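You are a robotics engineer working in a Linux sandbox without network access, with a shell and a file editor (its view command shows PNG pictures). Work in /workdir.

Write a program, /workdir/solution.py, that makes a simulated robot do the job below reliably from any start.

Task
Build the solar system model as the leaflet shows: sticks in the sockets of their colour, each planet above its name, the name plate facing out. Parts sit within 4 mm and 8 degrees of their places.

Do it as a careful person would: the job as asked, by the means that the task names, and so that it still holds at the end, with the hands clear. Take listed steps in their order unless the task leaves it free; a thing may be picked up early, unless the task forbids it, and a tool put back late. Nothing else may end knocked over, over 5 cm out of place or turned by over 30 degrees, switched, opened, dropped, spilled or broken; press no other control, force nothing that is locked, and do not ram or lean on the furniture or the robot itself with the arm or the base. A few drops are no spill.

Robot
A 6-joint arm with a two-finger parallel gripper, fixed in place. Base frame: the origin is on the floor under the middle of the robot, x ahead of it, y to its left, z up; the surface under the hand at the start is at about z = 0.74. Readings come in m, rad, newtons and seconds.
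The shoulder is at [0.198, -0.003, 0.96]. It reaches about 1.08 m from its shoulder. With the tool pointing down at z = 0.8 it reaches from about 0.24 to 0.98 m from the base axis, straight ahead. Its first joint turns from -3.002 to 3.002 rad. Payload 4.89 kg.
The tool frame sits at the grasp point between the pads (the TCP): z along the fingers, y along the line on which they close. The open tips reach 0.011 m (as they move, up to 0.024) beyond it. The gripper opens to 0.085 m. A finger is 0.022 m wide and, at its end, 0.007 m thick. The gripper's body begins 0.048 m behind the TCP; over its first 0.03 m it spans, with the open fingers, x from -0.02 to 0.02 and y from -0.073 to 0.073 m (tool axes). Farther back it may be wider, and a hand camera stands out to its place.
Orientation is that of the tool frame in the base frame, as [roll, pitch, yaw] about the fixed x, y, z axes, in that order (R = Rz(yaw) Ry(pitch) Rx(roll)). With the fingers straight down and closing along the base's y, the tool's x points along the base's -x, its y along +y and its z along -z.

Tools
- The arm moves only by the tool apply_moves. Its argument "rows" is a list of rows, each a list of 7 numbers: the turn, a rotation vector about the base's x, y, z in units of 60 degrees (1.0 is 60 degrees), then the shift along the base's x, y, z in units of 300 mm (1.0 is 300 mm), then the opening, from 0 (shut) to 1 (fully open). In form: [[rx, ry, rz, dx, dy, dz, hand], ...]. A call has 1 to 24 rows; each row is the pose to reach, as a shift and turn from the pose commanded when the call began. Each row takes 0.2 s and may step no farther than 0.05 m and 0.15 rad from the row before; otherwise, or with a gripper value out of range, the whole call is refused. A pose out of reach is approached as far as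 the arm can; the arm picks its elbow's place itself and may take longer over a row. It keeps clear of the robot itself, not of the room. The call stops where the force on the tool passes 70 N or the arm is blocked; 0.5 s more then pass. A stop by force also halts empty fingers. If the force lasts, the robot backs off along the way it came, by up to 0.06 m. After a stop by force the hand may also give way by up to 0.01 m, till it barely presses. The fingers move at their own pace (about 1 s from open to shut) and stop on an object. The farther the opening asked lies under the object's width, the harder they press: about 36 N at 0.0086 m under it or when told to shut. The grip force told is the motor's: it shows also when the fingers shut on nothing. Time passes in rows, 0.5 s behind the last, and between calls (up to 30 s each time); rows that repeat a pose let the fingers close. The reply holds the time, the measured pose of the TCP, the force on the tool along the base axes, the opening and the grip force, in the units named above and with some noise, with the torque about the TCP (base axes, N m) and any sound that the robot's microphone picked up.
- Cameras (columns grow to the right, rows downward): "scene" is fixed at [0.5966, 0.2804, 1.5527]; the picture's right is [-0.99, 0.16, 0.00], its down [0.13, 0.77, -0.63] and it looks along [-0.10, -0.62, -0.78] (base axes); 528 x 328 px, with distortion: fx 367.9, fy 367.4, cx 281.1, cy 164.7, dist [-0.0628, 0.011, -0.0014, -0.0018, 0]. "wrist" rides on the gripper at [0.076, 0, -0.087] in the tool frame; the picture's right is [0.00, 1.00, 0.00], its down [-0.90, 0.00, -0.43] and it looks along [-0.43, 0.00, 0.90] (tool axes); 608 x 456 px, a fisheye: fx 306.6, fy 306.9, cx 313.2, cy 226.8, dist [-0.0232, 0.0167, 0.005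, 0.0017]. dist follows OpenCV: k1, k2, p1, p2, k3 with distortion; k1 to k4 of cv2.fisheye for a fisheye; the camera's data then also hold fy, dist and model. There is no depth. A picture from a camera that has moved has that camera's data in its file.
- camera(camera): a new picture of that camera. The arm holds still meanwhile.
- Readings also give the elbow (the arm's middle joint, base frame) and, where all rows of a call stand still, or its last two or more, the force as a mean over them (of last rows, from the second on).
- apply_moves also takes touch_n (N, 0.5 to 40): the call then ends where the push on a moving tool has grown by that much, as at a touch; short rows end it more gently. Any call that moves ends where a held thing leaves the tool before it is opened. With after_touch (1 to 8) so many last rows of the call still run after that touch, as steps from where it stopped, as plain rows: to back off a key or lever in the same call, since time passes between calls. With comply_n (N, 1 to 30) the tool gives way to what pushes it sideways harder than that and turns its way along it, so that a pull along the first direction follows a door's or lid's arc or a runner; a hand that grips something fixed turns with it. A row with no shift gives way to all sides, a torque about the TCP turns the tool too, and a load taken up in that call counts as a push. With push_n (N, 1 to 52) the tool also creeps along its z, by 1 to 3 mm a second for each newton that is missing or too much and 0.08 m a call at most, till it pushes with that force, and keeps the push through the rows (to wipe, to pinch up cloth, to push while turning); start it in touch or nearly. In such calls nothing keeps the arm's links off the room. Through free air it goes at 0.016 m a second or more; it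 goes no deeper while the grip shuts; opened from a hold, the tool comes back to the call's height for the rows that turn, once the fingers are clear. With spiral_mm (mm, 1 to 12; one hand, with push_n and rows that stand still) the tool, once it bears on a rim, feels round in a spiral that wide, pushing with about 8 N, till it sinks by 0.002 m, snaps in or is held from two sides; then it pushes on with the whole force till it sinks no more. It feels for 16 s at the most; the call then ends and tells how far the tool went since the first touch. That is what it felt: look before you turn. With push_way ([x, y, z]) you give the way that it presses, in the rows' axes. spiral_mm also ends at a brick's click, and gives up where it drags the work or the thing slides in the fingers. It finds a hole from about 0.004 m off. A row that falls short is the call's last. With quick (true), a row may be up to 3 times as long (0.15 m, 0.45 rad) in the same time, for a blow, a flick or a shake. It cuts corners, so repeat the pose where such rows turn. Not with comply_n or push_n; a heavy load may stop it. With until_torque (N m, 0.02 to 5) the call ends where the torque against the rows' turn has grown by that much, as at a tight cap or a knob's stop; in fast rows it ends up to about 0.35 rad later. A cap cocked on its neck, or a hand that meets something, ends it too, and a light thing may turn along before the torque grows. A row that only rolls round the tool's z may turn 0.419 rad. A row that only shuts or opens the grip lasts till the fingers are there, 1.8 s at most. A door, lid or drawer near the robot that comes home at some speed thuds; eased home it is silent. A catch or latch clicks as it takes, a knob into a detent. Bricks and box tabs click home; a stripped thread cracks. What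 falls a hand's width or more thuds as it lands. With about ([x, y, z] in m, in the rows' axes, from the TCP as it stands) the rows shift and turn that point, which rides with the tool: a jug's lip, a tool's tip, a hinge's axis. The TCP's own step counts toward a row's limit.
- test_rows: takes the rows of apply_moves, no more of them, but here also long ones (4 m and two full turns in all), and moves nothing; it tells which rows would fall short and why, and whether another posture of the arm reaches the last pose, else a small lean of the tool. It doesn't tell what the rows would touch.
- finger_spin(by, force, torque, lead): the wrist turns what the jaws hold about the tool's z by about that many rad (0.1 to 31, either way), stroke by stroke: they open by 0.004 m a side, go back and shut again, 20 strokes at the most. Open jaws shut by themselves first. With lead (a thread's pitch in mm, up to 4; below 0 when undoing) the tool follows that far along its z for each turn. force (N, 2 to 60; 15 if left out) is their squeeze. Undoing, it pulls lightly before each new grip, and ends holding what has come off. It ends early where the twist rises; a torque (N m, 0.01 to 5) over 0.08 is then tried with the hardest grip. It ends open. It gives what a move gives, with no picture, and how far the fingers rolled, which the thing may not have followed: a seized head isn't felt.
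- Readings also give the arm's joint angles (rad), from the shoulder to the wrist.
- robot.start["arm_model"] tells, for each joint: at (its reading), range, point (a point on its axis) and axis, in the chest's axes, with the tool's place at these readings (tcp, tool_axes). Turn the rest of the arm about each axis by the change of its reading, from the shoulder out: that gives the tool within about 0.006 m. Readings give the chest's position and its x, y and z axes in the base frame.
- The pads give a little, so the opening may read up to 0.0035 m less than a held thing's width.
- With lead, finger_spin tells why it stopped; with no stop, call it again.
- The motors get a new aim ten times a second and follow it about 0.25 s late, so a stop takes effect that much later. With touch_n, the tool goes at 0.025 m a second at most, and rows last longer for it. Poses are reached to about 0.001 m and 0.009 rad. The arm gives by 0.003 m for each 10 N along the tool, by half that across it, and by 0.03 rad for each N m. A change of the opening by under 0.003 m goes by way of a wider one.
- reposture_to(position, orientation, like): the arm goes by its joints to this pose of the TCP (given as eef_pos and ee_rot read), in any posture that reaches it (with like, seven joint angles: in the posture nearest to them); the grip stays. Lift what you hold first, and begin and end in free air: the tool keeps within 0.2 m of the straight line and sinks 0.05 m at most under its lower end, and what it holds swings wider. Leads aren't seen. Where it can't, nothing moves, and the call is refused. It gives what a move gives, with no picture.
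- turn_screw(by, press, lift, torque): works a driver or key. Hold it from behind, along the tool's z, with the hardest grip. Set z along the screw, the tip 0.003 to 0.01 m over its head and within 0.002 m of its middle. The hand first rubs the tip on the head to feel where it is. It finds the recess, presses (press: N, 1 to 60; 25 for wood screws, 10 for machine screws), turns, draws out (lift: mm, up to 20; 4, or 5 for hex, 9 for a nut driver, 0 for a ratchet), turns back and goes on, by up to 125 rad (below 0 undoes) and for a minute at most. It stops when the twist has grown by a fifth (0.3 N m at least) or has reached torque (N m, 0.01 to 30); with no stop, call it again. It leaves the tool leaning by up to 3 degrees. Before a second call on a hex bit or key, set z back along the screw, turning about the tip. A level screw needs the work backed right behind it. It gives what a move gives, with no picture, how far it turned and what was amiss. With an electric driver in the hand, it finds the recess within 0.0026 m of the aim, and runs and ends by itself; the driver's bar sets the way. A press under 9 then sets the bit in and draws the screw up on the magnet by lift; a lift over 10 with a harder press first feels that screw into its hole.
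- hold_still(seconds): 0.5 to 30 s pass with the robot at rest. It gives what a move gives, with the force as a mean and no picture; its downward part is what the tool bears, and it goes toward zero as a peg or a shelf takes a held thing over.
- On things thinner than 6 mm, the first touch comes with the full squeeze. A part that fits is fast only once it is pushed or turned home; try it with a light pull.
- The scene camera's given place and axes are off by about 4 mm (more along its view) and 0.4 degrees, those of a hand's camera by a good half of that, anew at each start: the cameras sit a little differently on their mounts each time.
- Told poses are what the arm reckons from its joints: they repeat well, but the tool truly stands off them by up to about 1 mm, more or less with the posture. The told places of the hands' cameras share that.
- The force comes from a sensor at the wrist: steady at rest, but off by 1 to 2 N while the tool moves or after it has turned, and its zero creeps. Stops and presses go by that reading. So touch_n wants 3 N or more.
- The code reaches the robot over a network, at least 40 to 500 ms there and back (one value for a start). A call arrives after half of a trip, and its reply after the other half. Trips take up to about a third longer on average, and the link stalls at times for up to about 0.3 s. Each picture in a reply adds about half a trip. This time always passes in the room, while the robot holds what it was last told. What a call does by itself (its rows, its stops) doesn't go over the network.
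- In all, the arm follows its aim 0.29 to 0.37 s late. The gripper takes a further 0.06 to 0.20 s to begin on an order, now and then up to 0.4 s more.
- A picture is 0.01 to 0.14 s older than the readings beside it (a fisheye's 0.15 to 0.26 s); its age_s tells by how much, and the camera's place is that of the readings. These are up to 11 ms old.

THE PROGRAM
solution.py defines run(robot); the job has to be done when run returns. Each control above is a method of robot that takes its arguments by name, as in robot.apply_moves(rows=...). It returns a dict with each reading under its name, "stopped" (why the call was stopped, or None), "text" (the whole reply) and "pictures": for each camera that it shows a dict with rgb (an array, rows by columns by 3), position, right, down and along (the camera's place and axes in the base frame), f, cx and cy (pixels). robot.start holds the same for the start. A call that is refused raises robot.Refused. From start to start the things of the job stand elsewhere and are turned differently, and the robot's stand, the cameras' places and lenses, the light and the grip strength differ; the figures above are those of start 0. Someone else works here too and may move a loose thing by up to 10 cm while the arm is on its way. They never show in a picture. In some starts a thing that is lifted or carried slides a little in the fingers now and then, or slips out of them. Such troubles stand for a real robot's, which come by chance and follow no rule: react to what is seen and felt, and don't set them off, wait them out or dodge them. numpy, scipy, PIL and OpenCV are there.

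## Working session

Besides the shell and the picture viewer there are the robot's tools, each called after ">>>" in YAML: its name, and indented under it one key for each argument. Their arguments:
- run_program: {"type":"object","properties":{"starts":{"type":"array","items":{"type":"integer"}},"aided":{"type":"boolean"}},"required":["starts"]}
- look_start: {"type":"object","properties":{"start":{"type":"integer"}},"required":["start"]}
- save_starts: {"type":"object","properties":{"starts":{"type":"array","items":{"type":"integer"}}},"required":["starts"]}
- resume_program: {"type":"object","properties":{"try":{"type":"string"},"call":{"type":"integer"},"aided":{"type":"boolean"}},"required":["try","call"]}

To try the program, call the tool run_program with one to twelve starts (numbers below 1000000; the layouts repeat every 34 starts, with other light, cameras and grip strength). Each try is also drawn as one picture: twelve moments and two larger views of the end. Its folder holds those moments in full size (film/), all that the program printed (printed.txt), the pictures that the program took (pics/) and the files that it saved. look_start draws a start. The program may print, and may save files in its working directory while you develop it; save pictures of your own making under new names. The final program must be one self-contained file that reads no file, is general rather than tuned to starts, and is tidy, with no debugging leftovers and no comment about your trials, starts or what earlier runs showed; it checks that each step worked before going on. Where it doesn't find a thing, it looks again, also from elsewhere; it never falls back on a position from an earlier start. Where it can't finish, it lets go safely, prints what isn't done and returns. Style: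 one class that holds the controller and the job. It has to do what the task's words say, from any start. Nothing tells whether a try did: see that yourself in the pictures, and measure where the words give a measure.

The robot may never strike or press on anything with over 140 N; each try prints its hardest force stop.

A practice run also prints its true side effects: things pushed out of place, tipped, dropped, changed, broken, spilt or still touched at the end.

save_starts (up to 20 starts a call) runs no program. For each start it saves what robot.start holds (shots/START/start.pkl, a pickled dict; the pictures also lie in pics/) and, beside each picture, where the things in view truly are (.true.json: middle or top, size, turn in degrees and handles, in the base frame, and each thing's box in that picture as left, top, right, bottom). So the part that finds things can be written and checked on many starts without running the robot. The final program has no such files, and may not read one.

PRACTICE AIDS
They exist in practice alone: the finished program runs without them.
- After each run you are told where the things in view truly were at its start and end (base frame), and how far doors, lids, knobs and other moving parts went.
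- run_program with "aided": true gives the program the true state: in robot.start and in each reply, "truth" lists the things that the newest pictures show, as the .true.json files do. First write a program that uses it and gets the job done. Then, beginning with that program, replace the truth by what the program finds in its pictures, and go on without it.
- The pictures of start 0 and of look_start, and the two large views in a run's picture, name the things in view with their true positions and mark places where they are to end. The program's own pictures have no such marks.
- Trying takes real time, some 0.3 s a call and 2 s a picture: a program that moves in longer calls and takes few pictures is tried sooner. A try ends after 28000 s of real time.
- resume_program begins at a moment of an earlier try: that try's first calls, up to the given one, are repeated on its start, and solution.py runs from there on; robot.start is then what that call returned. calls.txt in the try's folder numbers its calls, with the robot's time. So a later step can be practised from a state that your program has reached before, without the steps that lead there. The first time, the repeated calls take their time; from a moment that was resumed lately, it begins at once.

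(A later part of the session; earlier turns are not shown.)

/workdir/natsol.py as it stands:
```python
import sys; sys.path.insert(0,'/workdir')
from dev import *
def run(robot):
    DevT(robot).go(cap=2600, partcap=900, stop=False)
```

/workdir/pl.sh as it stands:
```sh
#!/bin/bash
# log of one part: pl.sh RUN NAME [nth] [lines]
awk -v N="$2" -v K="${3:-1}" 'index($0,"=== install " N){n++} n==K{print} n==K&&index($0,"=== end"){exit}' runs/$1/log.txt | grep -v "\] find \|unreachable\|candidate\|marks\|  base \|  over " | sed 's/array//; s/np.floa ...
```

```bash
cd /workdir; ./sm.sh 027_start181 027_start179; for r in 027_start181 027_start179; do awk '/=== install name plate/{n=1} n' runs/$r/log.txt | grep -v "candidate\|marks\|  over\|  base\|shape\|hover\|joint\|at grip\|shut" | sed 's/array//; s/np.float64//; s/  */ /g' | cut -c1-130 | head -50; done; ./pl.sh 027_start181 Saturn 1 40 | grep "grip S\|set down\|shut\|refit"; python3 audit.py 027_start181 027_start179
```

```text
027_start181 631 s
  Saturn@105 142s ok grips4 down3 touch1 chk1 
  Jupiter@247 58s ok grips2 down0 touch2 chk2 
  ring@305 58s ok grips2 down0 touch2 chk2 
  Sun@391 58s ok grips2 down0 touch2 chk2 
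  name plate@449 58s ok grips1 down0 touch0 chk1 
  name plate@542 51s ok grips1 down0 touch2 chk1 
027_start179 601 s
  Jupiter@145 59s ok grips2 down0 touch2 chk2 
  ring@204 61s ok grips2 down0 touch2 chk2 
  Sun@293 79s ok grips2 down0 touch2 chk2 
  name plate@372 59s ok grips1 down0 touch0 chk1 
[449s v58] === install name plate
[476s v63] ink [0.2682 0.0492 0.0614 0.1 ]
[482s v63] grip name plate [ 0.6853 -0.1602 0.7946] (([ 0.1235, -0.1234, 0. ]), (-2.355741391744659)) room 0.0089 gap 0.0170 direc
[493s v64] seat name plate [ 0.4706 -0.3153 0.8051] (([ 0.1277, -0.1221, 0. ]), (-2.333990173881596)) room 0.0112
[493s v65] held [-0.0002 -0. -0.0001] [-0.0012 -0.0023 0.0004] 0.8421 0.6347 | 1.4768 1.4758
[504s v65] FORCED ASKEW [0.0027 0.002 0.0088]
[507s v66] check name plate [ 0.0005 0.0007 -0. ] [ 0.0067 -0.0113 0.9999] 1.0000 0.7464
[507s v66] === end name plate True real 539
[524s v70] find base [ 0.5569 -0.3931 3.9477 -0.0003] 1.1211 0.7692
[524s v70] check name plate [0.0017 0.0019 0.004 ] [-0.0855 -0.0927 0.992 ] 0.8064 0.6016
[533s v71] check name plate [0.0017 0.0019 0.0037] [-0.1039 -0.1101 0.9885] 0.8366 0.6489
[539s v72] check name plate [0.0018 0.002 0.0045] [-0.1091 -0.1207 0.9867] 0.8609 0.6780
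[542s v73] check name plate [0.0017 0.0019 0.0046] [-0.1058 -0.1218 0.9869] 0.8641 0.6986
[542s v73] check Sun [-0.0001 0.0004 -0.0001] [0. 0. 1.] 0.9531 0.5300
[542s v73] check ring [ 0.0005 0.0007 -0.0012] [0.0024 0.0103 0.9999] 0.9040 0.7793
[542s v73] check Jupiter [ 0.0011 0.0023 -0.0007] [0. 0. 1.] 0.7333 0.5671
[542s v73] check Saturn [-0.0004 0.0006 -0.0011] [0. 0. 1.] 0.6456 0.4859
[542s v73] === install name plate
[565s v78] ink [0.2698 0.0678 0.153 0.0551]
[569s v78] grip name plate [ 0.4735 -0.3122 0.8021] (([0., 0., 0.]), (-2.3330505563560155)) room 0.0097 gap 0.0170 direct True [-0
[578s v79] seat name plate [ 0.4744 -0.3119 0.7975] (([-0.1175, 0.1123, 0. ]), (-2.333709473296367)) room 0.0038
[578s v80] held [-0.0009 -0.0001 0.0002] [ 0.0001 0.0063 -0.0001] 0.8611 0.6348 | 1.4959 1.4946
[582s v80] touch [0.0001 0.0001 0.01 ] [0.2, -0.2, 0.4]
[584s v80] push [ 0.0005 -0.0003 0.0096] [-0.5, -0.5, 7.7]
[589s v80] touch [ 0.0006 -0.0012 -0.0004] [0.0, 0.3, 1.3]
[593s v81] check name plate [ 0.0004 0.0007 -0. ] [ 0.0051 -0.0106 0.9999] 1.0000 0.7161
[593s v81] === end name plate True real 613
[609s v85] find base [ 0.5569 -0.3931 3.9479 -0.0005] 1.1393 0.8099
[609s v85] check name plate [ 0.0001 0.0007 -0.0006] [ 0.0072 -0.0038 1. ] 0.9344 0.7140
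[609s v85] check Sun [ 0.0001 0.0004 -0.0001] [0. 0. 1.] 0.9323 0.5343
[609s v85] check ring [ 0.0008 0.0006 -0.0013] [0.002 0.0118 0.9999] 0.8764 0.7791
[609s v85] check Jupiter [ 0.0012 0.0021 -0.0006] [0. 0. 1.] 0.7164 0.5921
[609s v85] check Saturn [ 0.0002 0.0008 -0.0014] [ 0. -0. 1.] 0.6272 0.4718
[631s v89] find base [ 0.5568 -0.3931 3.9483 -0.0004] 1.1280 0.7992
[631s v89] check name plate [ 0.0001 0.0005 -0.0006] [0.01 0.0097 0.9999] 0.8354 0.7272
[631s v89] check Sun [ 0.0001 0.0003 -0.0001] [0. 0. 1.] 0.9896 0.5301
[631s v89] check ring [ 0.0006 0.0005 -0.0012] [-0.0056 0.01 0.9999] 0.8876 0.7796
[631s v89] check Jupiter [ 0.0011 0.002 -0.0007] [0. 0. 1.] 0.6842 0.5806
[631s v89] check Saturn [ 0. 0.0005 -0.0012] [ 0. -0. 1.] 0.6127 0.4910
[372s v52] === install name plate
[400s v57] ink [0.2808 0.0764 0.0608 0.1 ]
[406s v57] grip name plate [0.7438 0.0056 0.7943] (([ 0.1171, -0.1294, 0. ]), (-2.405904866478382)) room 0.0090 gap 0.0170 direct 
[417s v58] seat name plate [ 0.5311 -0.1689 0.8048] (([ 0.1308, -0.1167, 0. ]), (-2.299257224471834)) room 0.0113
[417s v59] held [-0. 0. -0.] [-0.0041 -0.0008 -0.0011] 0.8947 0.5925 | 1.4873 1.4862
[428s v59] FORCED ASKEW [0.0016 0.0012 0.0028]
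[431s v60] check name plate [ 0.001 0.0009 -0.0001] [-0.018 0.0069 0.9998] 1.0000 0.6916
[431s v60] === end name plate True real 450
[448s v64] find base [ 0.6196 -0.2437 3.9833 -0.0003] 1.1617 0.7810
[448s v64] check name plate [0.0016 0.0021 0.0044] [-0.0822 -0.1169 0.9897] 0.9249 0.6917
[458s v65] check name plate [0.0017 0.0018 0.0044] [-0.1008 -0.1204 0.9876] 0.9197 0.6847
[464s v66] check name plate [0.0018 0.0022 0.0045] [-0.096 -0.1258 0.9874] 0.9167 0.7021
[467s v67] check name plate [0.0018 0.0022 0.0045] [-0.0955 -0.1253 0.9875] 0.9144 0.7080
[467s v67] check Sun [-0.001 -0. 0.0001] [0. 0. 1.] 0.9531 0.5341
[467s v67] check ring [-0.0006 -0. -0.0009] [0.0006 0.0037 1. ] 0.9198 0.7619
[467s v67] check Jupiter [ 0.0024 0.0025 -0.0007] [0. 0. 1.] 0.7982 0.5889
[472s v68] check Jupiter [ 0.0024 0.0026 -0.0007] [0. 0. 1.] 0.7389 0.5586
[481s v69] check Jupiter [ 0.0024 0.0026 -0.0007] [0. 0. 1.] 0.7171 0.5494
[484s v70] check Jupiter [ 0.0025 0.0026 -0.0007] [0. 0. 1.] 0.7154 0.5502
[484s v70] check Saturn [-0.0006 -0. -0.0007] [0. 0. 1.] 0.5727 0.5570
[484s v70] check green stick of Jupiter [ 0.0002 0.0003 -0. ] [0.001 0.0029 1. ] 0.6341 0.2165
[484s v70] === install Jupiter
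[488s v70] grip Jupiter [ 0.6619 -0.3219 0.8616] (([0., 0., 0.]), (-3.4033920413889427)) room 0.0140 gap 0.0600 direct True [ 0. 0
[497s v71] seat Jupiter [ 0.6602 -0.3247 0.8631] (([0., 0., 0.]), (-3.403392041388943)) room 0.0131
[497s v72] held [-0.0001 0.0003 -0.0002] [-0. -0. -0.] 0.8065 0.4428 | 1.2493 1.2634
[497s v72] support [-0.0006 -0.0008 0. ] [-0.0058 -0.0023 1. ] 0.9048 0.5476
[504s v72] touch [ 0.0002 -0.0001 -0.0005] [0.1, 0.2, 0.8]
[508s v73] check Jupiter [ 0.0015 0.0008 -0.0001] [0. 0. 1.] 0.7083 0.6040
[508s v73] === end Jupiter True real 521
[508s v73] === install name plate
[537s v78] ink [0.0704 0.2713 0.0626 0.2027]
[541s v78] grip name plate [ 0.5343 -0.1652 0.8014] (([0., 0., 0.]), (-2.2934138998478097)) room 0.0094 gap 0.0170 direct True [-0
[550s v79] seat name plate [ 0.5348 -0.165 0.7963] (([-0.1129, 0.1004, 0. ]), (-2.297798280173919)) room 0.0029
[550s v80] held [-0.0007 -0.0001 0.0002] [-0.0002 0.0063 -0.0003] 0.8333 0.6797 | 1.5130 1.5314
[556s v80] touch [ 0. -0.0003 0.0026] [-0.2, -0.4, -0.1]
[558s v80] push [ 0.0002 -0.0006 -0.0006] [1.9, -1.2, 7.0]
[562s v81] check name plate [-0.0003 0.0008 -0. ] [ 0.0061 -0.0058 1. ] 0.9375 0.6901
[562s v81] === end name plate True real 572
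[579s v85] find base [ 0.6196 -0.2436 3.9827 -0.0004] 1.1472 0.7830
[579s v85] check name plate [-0.0007 0.0011 -0.0006] [0.0289 0.0014 0.9996] 0.8346 0.6359
[579s v85] check Sun [-0.0011 0.0003 -0. ] [0. 0. 1.] 0.9479 0.5360
[579s v85] check ring [-0.0009 0.0003 -0.001 ] [0.0038 0.0034 1. ] 0.9296 0.7749
[579s v85] check Jupiter [ 0.0014 0.0015 -0.0008] [0. 0. 1.] 0.6981 0.6015
[579s v85] check Saturn [-0.001 0.0006 -0.0007] [-0. 0. 1.] 0.6160 0.5336
[601s v89] find base [ 0.6195 -0.2435 3.9823 -0.0004] 1.1269 0.7713
[601s v89] check name plate [-0.0006 0.0006 -0.0003] [0.027 0.0414 0.9988] 0.9010 0.7149
[601s v89] check Sun [-0.0012 0.0004 -0.0001] [0. 0. 1.] 0.9115 0.5519
[601s v89] check ring [-0.0011 0.0004 -0.0011] [0.0042 0.0011 1. ] 0.9079 0.7724
[601s v89] check Jupiter [ 0.0014 0.0015 -0.0008] [0. 0. 1.] 0.7798 0.6007
[601s v89] check Saturn [-0.001 0.0006 -0.0008] [-0. 0. 1.] 0.5528 0.5316
[108s v20] refit Saturn 1 [ 0.5476 -0.7055 0.7586] [-0.5247 0.6838 -0.507 ] True 0.7027 0.5551
[112s v21] refit Saturn 2 [ 0.547 -0.7056 0.758 ] [-0.5629 0.6916 -0.4525] True 0.7714 0.5053
[126s v21] grip Saturn [ 0.5385 -0.7124 0.7756] (([ 0.3856, -0.4738, 0. ]), (-2.4584126928256365)) room 0.0073 gap 0.0500 direct False [-0.5736 0. -0.8192]
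[131s v22] shut 0.0377 [-0.2, -0.3, 0.7]
[139s v22] set down Saturn False [ 0.101 -0.6613 0.7788] (([-0.3927, 0.4679, 0. ]), (-2.4434609527920617)) 0.0300 [ 0.4252 -0.8918 -0.1547]
[148s v23] refit Saturn 1 [ 0.0858 -0.6649 0.7583] [-0.7932 0.3836 -0.4729] True 0.8214 0.6339
[152s v24] refit Saturn 2 [ 0.0856 -0.665 0.7575] [-0.7939 0.3741 -0.4794] True 0.8942 0.5746
[161s v24] grip Saturn [ 0.0799 -0.6623 0.7743] (([-0.2604, -0.5526, 0. ]), (-0.4403013784840051)) room 0.0400 gap 0.0574 direct False [ 0.866 -0. -0.5 ]
[167s v25] shut 0.0444 [0.1, -0.1, 0.4]
[176s v25] set down Saturn False [ 0.0824 -0.6848 0.7677] (([ 0.9069, -0.5236, 0. ]), (-2.0943951023931966)) 0.0400 [-0.401 0. 0.9161]
[187s v26] refit Saturn 1 [ 0.0919 -0.6643 0.758 ] [0.1831 0.4785 0.8588] True 0.8125 0.4971
[190s v27] refit Saturn 2 [ 0.092 -0.6642 0.7582] [0.214 0.4936 0.843 ] True 0.8081 0.5083
[193s v27] grip Saturn [ 0.0927 -0.6627 0.7656] (([-0.3203, 0.1388, 0. ]), (-1.979857775743338)) room 0.0390 gap 0.0574 direct False [ 0.225 -0. -0.9744]
[199s v28] shut 0.0444 [-0.5, -0.1, 0.8]
[204s v28] set down Saturn False [ 0.09 -0.6716 0.7701] (([ 0.1965, -0.1134, 0. ]), (-2.0943951023931957)) 0.0400 [ 0.0079 -0. 1. ]
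[214s v29] refit Saturn 1 [ 0.0906 -0.6697 0.7579] [-0. -0. 1.] True 0.8542 0.5967
[216s v30] refit Saturn 2 [ 0.0904 -0.6698 0.7566] [0. 0. 1.] True 0.7524 0.6261
[221s v30] grip Saturn [ 0.0904 -0.6698 0.7631] (([0., 0., 0.]), (-2.1833769818852833)) room 0.0344 gap 0.0574 direct True [ 0. -0. -1.]
[227s v31] shut 0.0444 [-0.1, 0.0, -0.1]
027_start181 8 Jupiter [-2.2 -0.5 -0.3] 0.0d sh0.74 | ring [-0.8  0.3 -0.8] 0.7d sh0.90 | name pl [-0.4 -0.2 -0.2] 0.6d sh0.88
027_start179 8 Jupiter [-2.5  0.6 -0.7] 0.0d sh0.75 | ring [ 0.1 -0.4 -0.9] 0.2d sh0.91 | name pl [-0.4 -0.5 -0.6] 1.7d sh0.84
```

```bash
cd /workdir && cp natsol.py solution.py
```

```text
(no output)
```

>>> run_program:
  starts: [189,191,192,193,195,196]

```text
start 189: the program ran to its end; ended at 1045 s after 576 calls; force stops 0; side effects: none; picture: runs/028_start189/film.png
truly, at the start (base frame, m): starry model base middle [0.473, 0.12, 0.759], turned -89.0 degrees; red stick middle [0.411, 0.353, 0.773], turned -87.0 degrees; grey planet middle [0.461, -0.216, 0.758], turned 66.0 degrees; yellow stick middle [0.464, 0.405, 0.783], turned -87.0 degrees; cream planet middle [0.355, -0.35, 0.753], turned -173.0 degrees; yellow stick middle [0.406, 0.452, 0.783], turned -87.0 degrees; blue planet middle [0.361, -0.131, 0.762], turned -47.0 degrees; red stick middle [0.469, 0.305, 0.773], turned -87.0 degrees; red planet middle [0.413, -0.103, 0.759], turned -98.0 degrees; green stick middle [0.461, 0.455, 0.793], turned -87.0 degrees; brown planet middle [0.549, -0.305, 0.771], turned 29.0 degrees; planet ring middle [0.337, -0.195, 0.758], turned -90.0 degrees; green stick middle [0.414, 0.303, 0.793], turned -87.0 degrees; yellow planet middle [0.532, -0.121, 0.767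], turned -145.0 degrees; blue stick middle [0.409, 0.402, 0.803], turned -87.0 degrees; teal planet middle [0.418, -0.304, 0.765], turned 88.0 degrees
truly, at the end (base frame, m): starry model base middle [0.473, 0.12, 0.759], turned -89.0 degrees; grey planet middle [0.423, 0.14, 0.806], turned 63.0 degrees; cream planet middle [0.497, 0.063, 0.829], turned -173.0 degrees; yellow stick middle [0.499, 0.185, 0.793], turned -87.0 degrees; blue planet middle [0.499, 0.185, 0.83], turned -46.0 degrees; red planet middle [0.399, 0.089, 0.807], turned -68.0 degrees; green stick middle [0.556, 0.087, 0.803], turned -87.0 degrees; brown planet middle [0.555, 0.087, 0.859], turned 29.0 degrees; planet ring middle [0.434, 0.212, 0.853], turned -90.0 degrees; green stick middle [0.434, 0.211, 0.803], turned -87.0 degrees; yellow planet middle [0.434, 0.211, 0.854], turned -139.0 degrees; blue stick middle [0.58, 0.166, 0.813], turned -87.0 degrees; teal planet middle [0.432, 0.02, 0.873], turned 89.0 degrees; blue stick middle [0.432, 0.02, 0.813], turned -102.0 degrees; purple planet middle [0.58, 0.166, 0.872], turned 140.0 degrees; white post middle [0.473, 0.12, 0.823], turned -87.0 degrees
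The model is complete.

start 191: the program ran to its end; ended at 953 s after 594 calls; force stops 0; side effects: none; picture: runs/028_start191/film.png
truly, at the start (base frame, m): starry model base middle [0.522, -0.28, 0.759], turned 135.0 degrees; red stick middle [0.668, -0.077, 0.773], turned -137.0 degrees; grey planet middle [0.255, -0.592, 0.758], turned -132.0 degrees; yellow stick middle [0.742, -0.083, 0.783], turned -137.0 degrees; cream planet middle [0.144, -0.542, 0.753], turned -59.0 degrees; yellow stick middle [0.741, -0.009, 0.783], turned -137.0 degrees; blue planet middle [0.226, -0.559, 0.762], turned -37.0 degrees; red stick middle [0.669, -0.152, 0.773], turned -137.0 degrees; red planet middle [0.338, -0.591, 0.759], turned 69.0 degrees; green stick middle [0.779, -0.049, 0.793], turned -137.0 degrees; brown planet middle [0.311, -0.663, 0.771], turned 41.0 degrees; planet ring middle [0.206, -0.412, 0.758], turned -135.0 degrees; green stick middle [0.631, -0.111, 0.793], turned -137.0 degrees; yellow planet middle [0.414, -0.479, 0.766], turned 57.0 degrees; blue stick middle [0.705, -0.043, 0.803], turned -137.0 degrees; teal planet middle [0.252, -0.334, 0.765], turned 128.0 degrees
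truly, at the end (base frame, m): starry model base middle [0.522, -0.281, 0.759], turned 135.0 degrees; grey planet middle [0.573, -0.26, 0.806], turned 177.0 degrees; yellow stick middle [0.465, -0.257, 0.793], turned -137.0 degrees; cream planet middle [0.466, -0.257, 0.829], turned -59.0 degrees; yellow stick middle [0.549, -0.345, 0.793], turned -137.0 degrees; blue planet middle [0.549, -0.346, 0.83], turned -38.0 degrees; red planet middle [0.553, -0.207, 0.807], turned 54.0 degrees; green stick middle [0.44, -0.315, 0.803], turned -137.0 degrees; brown planet middle [0.441, -0.314, 0.859], turned 40.0 degrees; planet ring middle [0.613, -0.319, 0.853], turned -76.0 degrees; green stick middle [0.614, -0.318, 0.803], turned -138.0 degrees; yellow planet middle [0.613, -0.318, 0.854], turned 66.0 degrees; blue stick middle [0.477, -0.388, 0.813], turned -136.0 degrees; teal planet middle [0.481, -0.181, 0.873], turned 128.0 degrees; blue stick middle [0.481, -0.181, 0.813], turned -137.0 degrees; purple planet middle [0.478, -0.388, 0.872], turned -104.0 degrees
The model is complete.

start 192: the program ran to its end; ended at 894 s after 593 calls; force stops 0; side effects: none; picture: runs/028_start192/film.png
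truly, at the start (base frame, m): starry model base middle [0.598, -0.302, 0.759], turned -140.0 degrees; red stick middle [0.738, -0.082, 0.773], turned -141.0 degrees; grey planet middle [0.474, -0.635, 0.75], turned -164.0 degrees; yellow stick middle [0.812, -0.093, 0.783], turned -141.0 degrees; cream planet middle [0.204, -0.532, 0.753], turned -62.0 degrees; yellow stick middle [0.816, -0.019, 0.783], turned -141.0 degrees; blue planet middle [0.435, -0.207, 0.754], turned -45.0 degrees; red stick middle [0.733, -0.156, 0.773], turned -141.0 degrees; red planet middle [0.287, -0.505, 0.759], turned 117.0 degrees; green stick middle [0.851, -0.062, 0.793], turned -141.0 degrees; brown planet middle [0.357, -0.646, 0.771], turned -179.0 degrees; planet ring middle [0.277, -0.412, 0.758], turned -135.0 degrees; green stick middle [0.699, -0.113, 0.793], turned -141.0 degrees; yellow planet middle [0.283, -0.617, 0.758], turned 31.0 degrees; blue stick middle [0.777, -0.05, 0.803], turned -141.0 degrees; teal planet middle [0.209, -0.441, 0.765], turned -9.0 degrees
truly, at the end (base frame, m): starry model base middle [0.598, -0.302, 0.759], turned -140.0 degrees; grey planet middle [0.582, -0.25, 0.806], turned -120.0 degrees; cream planet middle [0.57, -0.357, 0.829], turned -62.0 degrees; yellow stick middle [0.665, -0.282, 0.793], turned -142.0 degrees; blue planet middle [0.665, -0.282, 0.83], turned -45.0 degrees; red planet middle [0.528, -0.266, 0.807], turned 117.0 degrees; brown planet middle [0.626, -0.39, 0.859], turned -180.0 degrees; planet ring middle [0.644, -0.215, 0.853], turned -164.0 degrees; green stick middle [0.644, -0.215, 0.803], turned -142.0 degrees; yellow planet middle [0.644, -0.215, 0.854], turned 39.0 degrees; blue stick middle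 [0.702, -0.356, 0.813], turned -142.0 degrees; teal planet middle [0.496, -0.335, 0.873], turned -9.0 degrees; blue stick middle [0.496, -0.335, 0.813], turned -142.0 degrees; purple planet middle [0.702, -0.357, 0.872], turned -40.0 degrees; white post middle [0.598, -0.302, 0.823], turned -141.0 degrees; sun ball middle [0.598, -0.303, 0.899], turned -168.0 degrees
The model is complete.

start 193: the program ran to its end; ended at 1036 s after 607 calls; force stops 0; side effects: none; picture: runs/028_start193/film.png
truly, at the start (base frame, m): starry model base middle [0.628, -0.256, 0.759], turned -128.0 degrees; red stick middle [0.76, -0.046, 0.773], turned -135.0 degrees; grey planet middle [0.259, -0.349, 0.75], turned 115.0 degrees; yellow stick middle [0.834, -0.049, 0.783], turned -135.0 degrees; cream planet middle [0.284, -0.54, 0.753], turned 178.0 degrees; yellow stick middle [0.831, 0.025, 0.783], turned -135.0 degrees; blue planet middle [0.43, -0.617, 0.762], turned 114.0 degrees; red planet middle [0.534, -0.095, 0.751], turned -133.0 degrees; green stick middle [0.87, -0.014, 0.793], turned -135.0 degrees; brown planet middle [0.26, -0.439, 0.771], turned 136.0 degrees; planet ring middle [0.313, -0.376, 0.758], turned -135.0 degrees; green stick middle [0.725, -0.081, 0.793], turned -135.0 degrees; yellow planet middle [0.527, -0.477, 0.774], turned -135.0 degrees; blue stick middle [0.795, -0.011, 0.803], turned -135.0 degrees; teal planet middle [0.368, -0.307, 0.765], turned -154.0 degrees; blue stick middle [0.799, -0.085, 0.803], turned -135.0 degrees
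truly, at the end (base frame, m): starry model base middle [0.628, -0.256, 0.759], turned -128.0 degrees; grey planet middle [0.601, -0.21, 0.806], turned 145.0 degrees; cream planet middle [0.612, -0.316, 0.829], turned 179.0 degrees; yellow stick middle [0.688, -0.221, 0.793], turned -135.0 degrees; blue planet middle [0.688, -0.221, 0.83], turned 114.0 degrees; red planet middle [0.551, -0.235, 0.807], turned -132.0 degrees; green stick middle [0.673, -0.334, 0.803], turned -135.0 degrees; brown planet middle [0.674, -0.333, 0.859], turned 135.0 degrees; planet ring middle [0.654, -0.161, 0.853], turned -90.0 degrees; green stick middle [0.654, -0.161, 0.803], turned -136.0 degrees; yellow planet middle [0.654, -0.161, 0.854], turned -134.0 degrees; blue stick middle [0.741, -0.286, 0.813], turned -135.0 degrees; teal planet middle [0.534, -0.311, 0.873], turned -153.0 degrees; blue stick middle [0.535, -0.31, 0.813], turned -135.0 degrees; purple planet middle [0.741, -0.286, 0.872], turned -1.0 degrees; white post middle [0.628, -0.256, 0.823], turned -135.0 degrees
The model is complete.

start 195: the program ran to its end; ended at 785 s after 529 calls; force stops 0; side effects: none; picture: runs/028_start195/film.png
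truly, at the start (base frame, m): starry model base middle [0.582, -0.383, 0.759], turned -139.0 degrees; red stick middle [0.728, -0.159, 0.773], turned -125.0 degrees; grey planet middle [0.371, -0.536, 0.758], turned -40.0 degrees; yellow stick middle [0.801, -0.149, 0.783], turned -125.0 degrees; cream planet middle [0.204, -0.617, 0.753], turned -52.0 degrees; yellow stick middle [0.785, -0.077, 0.783], turned -125.0 degrees; blue planet middle [0.334, -0.449, 0.762], turned 40.0 degrees; red stick middle [0.745, -0.232, 0.773], turned -125.0 degrees; red planet middle [0.427, -0.273, 0.751], turned 56.0 degrees; green stick middle [0.83, -0.108, 0.793], turned -125.0 degrees; brown planet middle [0.289, -0.392, 0.763], turned 47.0 degrees; planet ring middle [0.277, -0.482, 0.758], turned -135.0 degrees; green stick middle [0.699, -0.201, 0.793], turned -125.0 degrees; yellow planet middle [0.51, -0.697, 0.758], turned -150.0 degrees; blue stick middle [0.756, -0.118, 0.803], turned -125.0 degrees; teal planet middle [0.308, -0.739, 0.757], turned -175.0 degrees
truly, at the end (base frame, m): starry model base middle [0.582, -0.383, 0.759], turned -139.0 degrees; grey planet middle [0.564, -0.332, 0.806], turned -41.0 degrees; yellow stick middle [0.554, -0.438, 0.793], turned -124.0 degrees; cream planet middle [0.555, -0.439, 0.829], turned -53.0 degrees; yellow stick middle [0.648, -0.36, 0.793], turned -125.0 degrees; blue planet middle [0.648, -0.36, 0.83], turned 40.0 degrees; red planet middle [0.509, -0.348, 0.807], turned 73.0 degrees; green stick middle [0.612, -0.467, 0.803], turned -125.0 degrees; brown planet middle [0.613, -0.465, 0.859], turned 46.0 degrees; planet ring middle [0.624, -0.294, 0.853], turned -135.0 degrees; green stick middle [0.625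, -0.294, 0.803], turned -125.0 degrees; yellow planet middle [0.625, -0.294, 0.854], turned -144.0 degrees; blue stick middle [0.687, -0.434, 0.813], turned -125.0 degrees; teal planet middle [0.48, -0.417, 0.873], turned -175.0 degrees; blue stick middle [0.48, -0.417, 0.813], turned -140.0 degrees; purple planet middle [0.687, -0.434, 0.872], turned -125.0 degrees
The model is complete.

start 196: the program ran to its end; ended at 992 s after 603 calls; force stops 0; side effects: none; picture: runs/028_start196/film.png
truly, at the start (base frame, m): starry model base middle [0.486, -0.328, 0.759], turned 129.0 degrees; red stick middle [0.671, -0.158, 0.773], turned -132.0 degrees; grey planet middle [0.187, -0.595, 0.758], turned 111.0 degrees; yellow stick middle [0.745, -0.158, 0.783], turned -132.0 degrees; cream planet middle [0.225, -0.417, 0.761], turned -56.0 degrees; yellow stick middle [0.738, -0.084, 0.783], turned -132.0 degrees; blue planet middle [0.274, -0.744, 0.754], turned -33.0 degrees; red stick middle [0.678, -0.232, 0.773], turned -132.0 degrees; red planet middle [0.372, -0.566, 0.759], turned -31.0 degrees; green stick middle [0.779, -0.12, 0.793], turned -132.0 degrees; brown planet middle [0.447, -0.671, 0.763], turned 133.0 degrees; planet ring middle [0.206, -0.482, 0.758], turned -135.0 degrees; green stick middle [0.638, -0.195, 0.793], turned -132.0 degrees; yellow planet middle [0.129, -0.63, 0.758], turned -71.0 degrees; blue stick middle [0.704, -0.121, 0.803], turned -132.0 degrees; teal planet middle [0.514, -0.501, 0.757], turned -19.0 degrees
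truly, at the end (base frame, m): starry model base middle [0.486, -0.328, 0.759], turned 129.0 degrees; grey planet middle [0.537, -0.313, 0.806], turned 111.0 degrees; yellow stick middle [0.431, -0.298, 0.793], turned -132.0 degrees; cream planet middle [0.432, -0.298, 0.829], turned -57.0 degrees; yellow stick middle [0.506, -0.395, 0.793], turned -132.0 degrees; blue planet middle [0.505, -0.395, 0.83], turned -47.0 degrees; red planet middle [0.524, -0.258, 0.807], turned -31.0 degrees; green stick middle [0.4, -0.353, 0.803], turned -132.0 degrees; brown planet middle [0.4, -0.352, 0.859], turned 105.0 degrees; planet ring middle [0.573, -0.375, 0.853], turned -134.0 degrees; green stick middle [0.573, -0.375, 0.803], turned -132.0 degrees; yellow planet middle [0.573, -0.376, 0.854], turned -77.0 degrees; blue stick middle [0.43, -0.431, 0.813], turned -132.0 degrees; teal planet middle [0.455, -0.225, 0.873], turned -155.0 degrees; blue stick middle [0.455, -0.225, 0.813], turned -131.0 degrees; purple planet middle [0.43, -0.43, 0.872], turned -157.0 degrees
The model is complete.
```

```bash
cd /workdir; R=$(cd runs; ls -d 028_*); ./sm.sh $R; python3 audit.py $R; cat > ends.py <<'E'
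import sys,cv2,glob,numpy as np
# the last inspection pictures of each run, cropped: which side the plate's text is on
rows=[]
for r in sys.argv[1:]:
    f=sorted(glob.glob(f'/workdir/runs/{r}/pics/*wrist*.png'),key=lambda n:int(n.split('/')[-1].split('_')[0]))[-4:]
    row=np.hstack([cv2.imread(x)[40:400,110:510] for x in f]); cv2.putText(row,r,(5,20),0,0.6,(0,255,255),2); rows.append(row)
cv2.imwrite('/workdir/v/a.png',np.vstack(rows))
E
ls runs/028_start189/pics | tail -5; python3 ends.py $R
```

```text
028_start189 1042 s
  Mercury@400 150s ok grips1 down0 touch1 chk1 look
  Saturn@632 81s ok grips2 down1 touch1 chk1 
028_start191 950 s
  yellow stick of Earth@117 72s ok grips2 down0 touch1 chk1 look
028_start192 891 s
  Neptune@540 94s ok grips3 down2 touch1 chk1 
  name plate@775 99s ok grips2 down1 touch1 chk1 
028_start193 1033 s
  yellow stick of Venus@160 194s ok grips3 down1 touch1 chk1 R:heard: thud', 'stopped in row 15: the h lost look
028_start195 783 s
  Neptune@527 65s ok grips2 down1 touch1 chk1 
028_start196 990 s
  yellow stick of Earth@116 74s ok grips2 down0 touch1 chk1 look
  Jupiter@584 108s ok grips3 down2 touch1 chk1 
  Uranus@727 77s ok grips2 down1 touch1 chk1 
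028_start189 4 ring [-0.5 -0.1 -0.8] 0.4d sh0.87 | name pl [-0.4 -0.4 -0.8] 1.3d sh0.76
028_start191 4 Jupiter [-1.  -1.9 -0.2] 0.0d sh0.72 | ring [ 1.   1.2 -0.7] 0.3d sh0.93 | name pl [ 0.1  0.  -0.6] 0.9d sh0.90
028_start192 4 ring [ 0.2  0.2 -0.9] 0.5d sh0.80 | name pl [-0.5 -0.3 -0.9] 1.7d sh0.84
028_start193 4 ring [ 0.1  0.2 -1.3] 0.6d sh0.89 | name pl [ 0.   0.3 -0.7] 1.8d sh0.94
028_start195 4 Jupiter [-2.9 -0.3  0. ] 0.0d sh0.77 | ring [ 0.4 -0.5 -0.9] 0.3d sh0.88 | name pl [-0.1 -0.3 -0.6] 0.4d sh0.91
028_start196 4 ring [ 0.1 -0.7 -0.8] 0.4d sh0.88 | name pl [ 0.6  0.1 -0.4] 0.8d sh0.83
624_wrist.png
627_wrist.json
627_wrist.png
631_wrist.json
631_wrist.png
```

View /workdir/v/a.png

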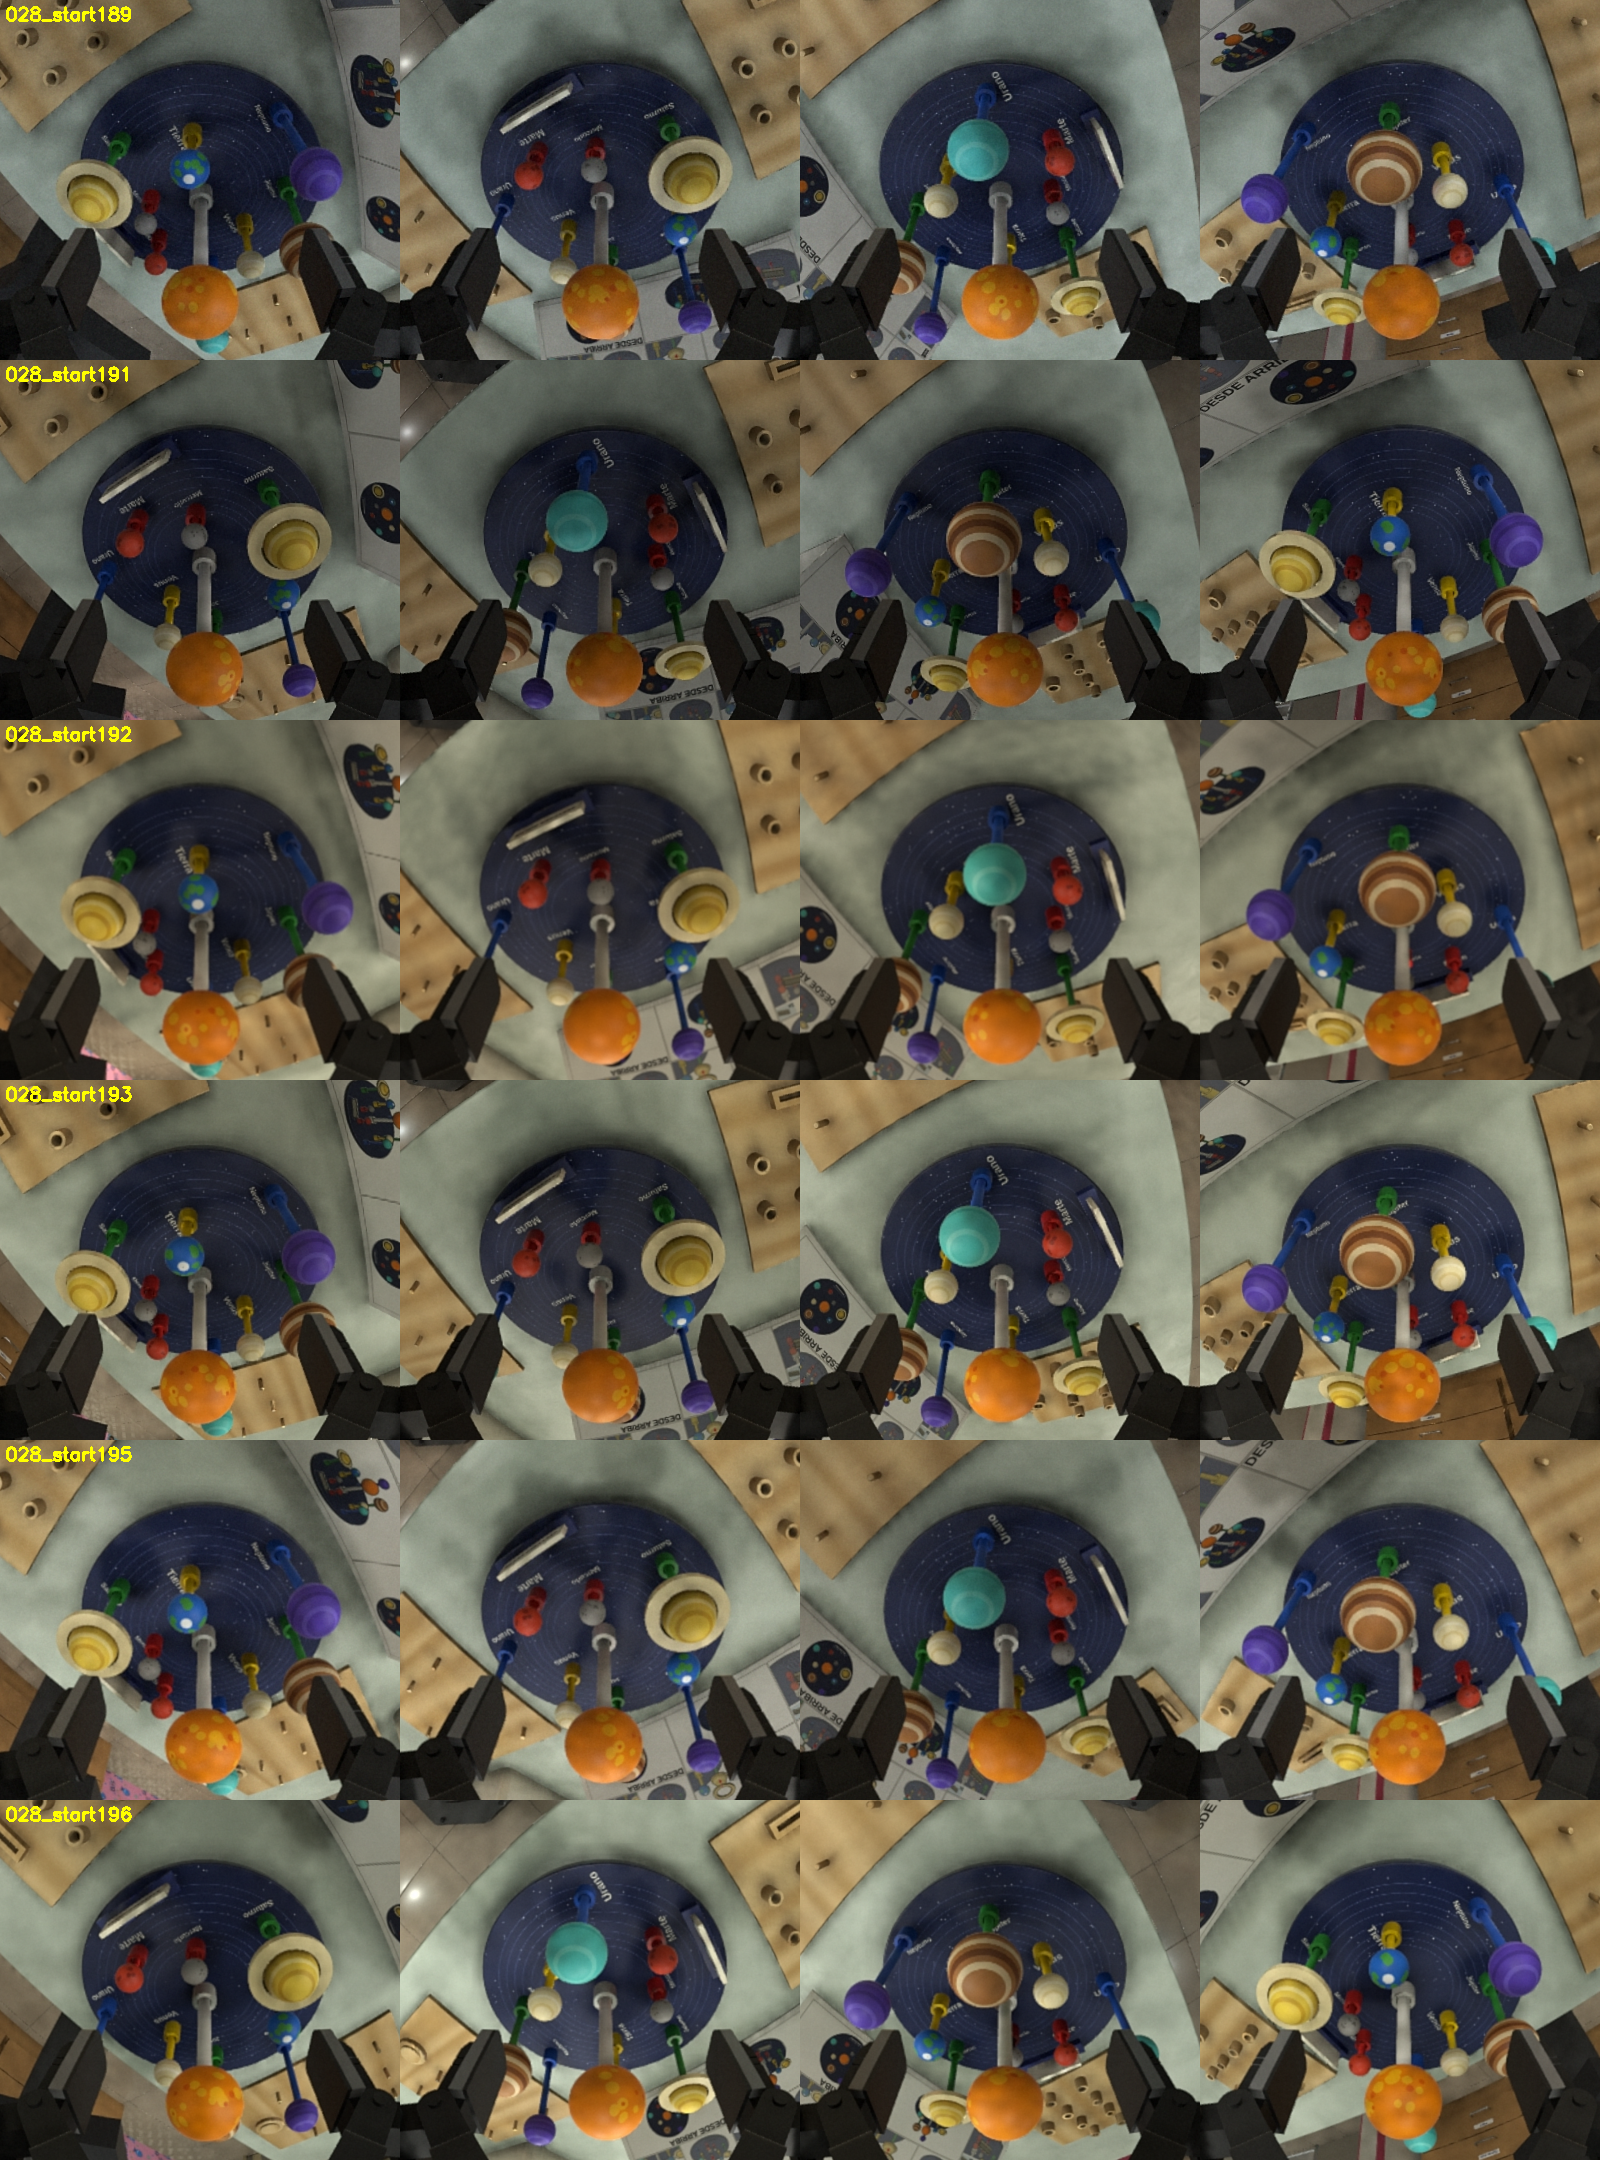

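```bash
cd /workdir && ./pl.sh 028_start192 "name plate" 1 50 | cut -c1-150; ./pl.sh 028_start189 Mercury 1 50 | cut -c1-130;  ./pl.sh 028_start191 "yellow stick of Earth" 1 30 | cut -c1-130; ./pl.sh 028_start195 Neptune 1 30 | cut -c1-130
```

```text
[775s v104] === install name plate
[800s v109] shape name plate 5 [ 0.7231 -0.0235 0.7652] [ 0.0059 -0.0087 0.9999] 0.80 0.61 | [ 0.7231 -0.0234 0.7652] [ 0.0068 -0.0096 0.9999] 0.81 0.
[800s v109] ink [0.0697 0.2156 0.1 0.1 ]
[804s v109] grip name plate [ 0.7231 -0.0234 0.7916] (([0., 0., 0.]), (-2.4627894853401493)) room 0.0072 gap 0.0170 direct True [-0.0007 0.0126 -0.999
[804s v110] hover [ 0.723 -0.0233 0.7652] [-0.0001 0.0001 0. ] [ 0.0077 -0.0105 0.9999] 1.0000 0.7511
[804s v110] joint [-0. 0.0001 0. ] 0.8884 1.0000 0.7486
[808s v110] at grip [-0.0004 -0.0004 -0.0002] [-0.4, 0.5, 0.7]
[810s v110] shut 0.0048 [-0.5, 0.5, 1.0]
[814s v110] set down name plate False [0.8261 0.1129 0.7843] (([-0.0101, -0.0076, 0. ]), (-2.4434653237729664)) 0.0400 [-0.0005 -0.0126 0.9999]
[818s v110] down [-0. -0.0006 -0.0007] [-0.5, -0.8, -0.4] False
[847s v115] shape name plate 5 [0.8272 0.1123 0.7574] [0.0004 0.004 1. ] 0.71 0.50 | [0.8273 0.1123 0.7574] [-0.0014 0.0026 1. ] 0.72 0.50 | [0.8453 0
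[847s v115] ink [0.2173 0.0607 0.0346 0.0362]
[851s v115] grip name plate [0.8281 0.113 0.7797] (([-0.0568, 0.0662, 0. ]), (-2.4326001741887318)) room 0.0400 gap 0.0170 direct True [-0.0846 -0.001
[851s v116] hover [0.8269 0.1118 0.7573] [-0.0003 -0.0004 -0.0001] [-0.0043 0.0066 1. ] 0.9833 0.4039
[851s v116] joint [-0.0001 -0.0001 -0.0001] 0.7588 0.8500 0.3783
[855s v116] at grip [ 0.0003 0.0001 -0.0003] [-1.0, -0.3, -0.3]
[856s v116] shut 0.0048 [-0.1, 0.2, -0.8]
[864s v116] seat name plate [ 0.5242 -0.2132 0.7977] (([-0.0544, 0.0646, 0. ]), (-2.441664394138071)) room 0.0025
[864s v117] held [-0.0008 -0.0001 0.0004] [-0.0009 0.0022 -0.0001] 0.8611 0.6247 | 1.4858 1.4847
[868s v117] touch [-0.0003 0.0006 0.0077] [-1.3, -0.1, 0.1]
[870s v117] push [-0.0003 0.0002 -0.0008] [-2.9, 0.6, 10.2]
[874s v118] check name plate [ 0.0006 0.0006 -0. ] [-0.01 0.0063 0.9999] 1.0000 0.6782
[874s v118] === end name plate True real 1192
[400s v45] === install Mercury
[405s v46] refit Mercury 1 [ 0.4607 -0.2156 0.7579] [0. 0. 1.] False 0.7708 0.3517
[409s v47] refit Mercury 2 [ 0.4608 -0.2154 0.7568] [0. 0. 1.] False 0.7849 0.3722
[421s v48] refit Mercury 3 [ 0.4608 -0.2155 0.7568] [0. 0. 1.] False 0.6331 0.2486
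[427s v49] refit Mercury 4 [ 0.4608 -0.2155 0.7568] [0. 0. 1.] False 0.5186 0.1930
[435s v50] refit Mercury 5 [ 0.4608 -0.2154 0.7568] [0. 0. 1.] False 0.4472 0.1535
[488s v59] refit Mercury 1 [ 0.3989 -0.169 0.7579] [0. 0. 1.] False 0.8333 0.5074
[492s v60] refit Mercury 2 [ 0.3992 -0.1688 0.7568] [0. 0. 1.] False 0.8333 0.4658
[497s v61] refit Mercury 3 [ 0.3991 -0.1689 0.7568] [0. 0. 1.] False 0.8768 0.4588
[508s v62] refit Mercury 4 [ 0.3991 -0.169 0.7569] [0. 0. 1.] False 0.7356 0.4601
[515s v63] refit Mercury 5 [ 0.3993 -0.1688 0.7567] [0. 0. 1.] False 0.6771 0.4374
[524s v63] grip Mercury [ 0.3993 -0.1688 0.7735] (([0., 0., 0.]), (-2.356194490192345)) room 0.0064 gap 0.0340 direct True [ 0. 0.
[524s v64] hover [ 0.3996 -0.1691 0.7567] [ 0.0003 -0.0003 -0. ] [0. 0. 1.] 0.6430 0.5499
[524s v64] joint [ 0.0002 -0.0001 -0. ] 0.7116 0.6430 0.5555
[529s v64] at grip [-0.0002 -0.0001 0.0003] [0.1, 0.1, -0.3]
[531s v64] shut 0.0216 [0.4, 0.5, -1.0]
[537s v64] seat Mercury [0.4223 0.1405 0.8226] (([0., 0., 0.]), (-2.356194490192345)) room 0.0067
[537s v65] held [-0.0002 0. -0.0006] [-0. -0. 0.] 0.7398 0.4178 | 1.1576 1.1144
[537s v65] support [ 0.0005 -0.0002 -0. ] [ 0.0047 -0.0045 1. ] 0.6944 0.3500
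[544s v65] touch [-0.0002 0.0001 -0.0003] [0.1, -0.8, 0.7]
[550s v66] check Mercury [0.0005 0.0001 0. ] [0. 0. 1.] 0.9583 0.5498
[550s v66] === end Mercury True real 576
[117s v19] === install yellow stick of Earth
[122s v19] grip yellow stick of Earth [ 0.7402 -0.009 0.8091] (([0., 0., 0.]), (-1.5707963267948968)) room 0.0103 gap 0.0200 direc
[122s v20] hover [ 0.7407 -0.0036 0.7827] [ 0.0005 0.0054 -0. ] [0.002 0.0003 1. ] 0.7347 0.4561
[163s v28] grip yellow stick of Earth [ 0.7402 -0.009 0.8091] (([0., 0., 0.]), (-1.5707963267948968)) room 0.0103 gap 0.0200 direc
[163s v29] hover [ 0.7411 -0.0088 0.7827] [0.0009 0.0002 0. ] [ 0.0002 -0.0002 1. ] 0.9000 0.6603
[167s v29] at grip [-0.0005 -0.0003 0.0004] [-0.2, -0.2, 0.4]
[169s v29] shut 0.0079 [-0.1, -0.5, 0.5]
[176s v29] seat yellow stick of Earth [ 0.549 -0.3455 0.8192] (([-0.0002, 0. , 0. ]), (-1.570796326794897)) room 0.0172
[176s v30] held [-0.0001 -0.0002 -0.0008] [ 0.0012 0.0029 -0. ] 0.6552 0.3340 | 0.9891 1.1079
[184s v30] touch [-0. 0.0001 0.0011] [0.5, 0.8, 0.5]
[189s v31] check yellow stick of Earth [-0.0003 -0. 0. ] [-0.001 -0.0006 1. ] 0.8250 0.6542
[189s v31] === end yellow stick of Earth True real 223
[527s v73] === install Neptune
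[531s v74] refit Neptune 1 [ 0.115 -0.6265 0.756 ] [0.6945 0.5893 0.4127] False 0.9375 0.8050
[535s v75] refit Neptune 2 [ 0.1147 -0.6262 0.7571] [0.6935 0.5992 0.4 ] True 0.9062 0.5850
[539s v75] grip Neptune [ 0.1197 -0.6218 0.7667] (([-0.3994, 0.4622, 0. ]), (-2.4289687606243255)) room 0.0323 gap 0.0460 direct F
[539s v76] hover [ 0.1148 -0.6257 0.7571] [ 0.0001 0.0005 -0.0001] [0.6935 0.5992 0.4 ] 0.9583 0.3916
[539s v76] joint [-0. 0.0002 -0.0002] 0.8438 0.9792 0.4231
[543s v76] at grip [ 0.0001 0.0002 -0.0004] [0.0, -0.4, 0.6]
[544s v76] shut 0.0329 [-0.2, -0.2, 0.9]
[550s v76] set down Neptune False [ 0.123 -0.6382 0.7671] (([ 0.3478, -0.4145, 0. ]), (-2.443460952792061)) 0.0400 [-0.0074 0. 1. 
[554s v76] down [ 0.0002 0.0003 -0.0001] [0.4, 0.2, 0.3] True
[561s v77] refit Neptune 1 [ 0.1274 -0.6348 0.7558] [0. 0. 1.] True 1.0000 0.7605
[563s v78] refit Neptune 2 [ 0.1275 -0.6347 0.7563] [0. 0. 1.] True 1.0000 0.6426
[567s v78] grip Neptune [ 0.1275 -0.6347 0.7646] (([0., 0., 0.]), (-2.617993877991494)) room 0.0400 gap 0.0460 direct True [ 0. 0.
[567s v79] hover [ 0.1273 -0.6349 0.7562] [-0.0003 -0.0002 -0. ] [0. 0. 1.] 0.9167 0.7047
[567s v79] joint [-0.0002 -0.0001 -0.0001] 0.9323 0.9167 0.7094
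[571s v79] at grip [-0.0003 -0.0002 -0.0007] [-0.5, -0.3, 0.3]
[572s v79] shut 0.0329 [-0.5, -0.2, 0.6]
[581s v79] seat Neptune [ 0.6859 -0.4351 0.8803] (([0., 0., 0.]), (-2.617993877991494)) room 0.0124
[581s v80] held [ 0. 0.0003 -0. ] [ 0. -0. 0.] 0.8667 0.6041 | 1.4708 1.5453
[581s v80] support [-0.0004 0.0001 0. ] [-0.0001 -0.0004 1. ] 0.9318 0.4194
[588s v80] touch [ 0.0001 -0.0001 -0.0008] [0.0, 0.2, 1.0]
[592s v81] check Neptune [ 0.001 0.0004 -0. ] [0. 0. 1.] 0.8958 0.7946
[592s v81] === end Neptune True real 668
```

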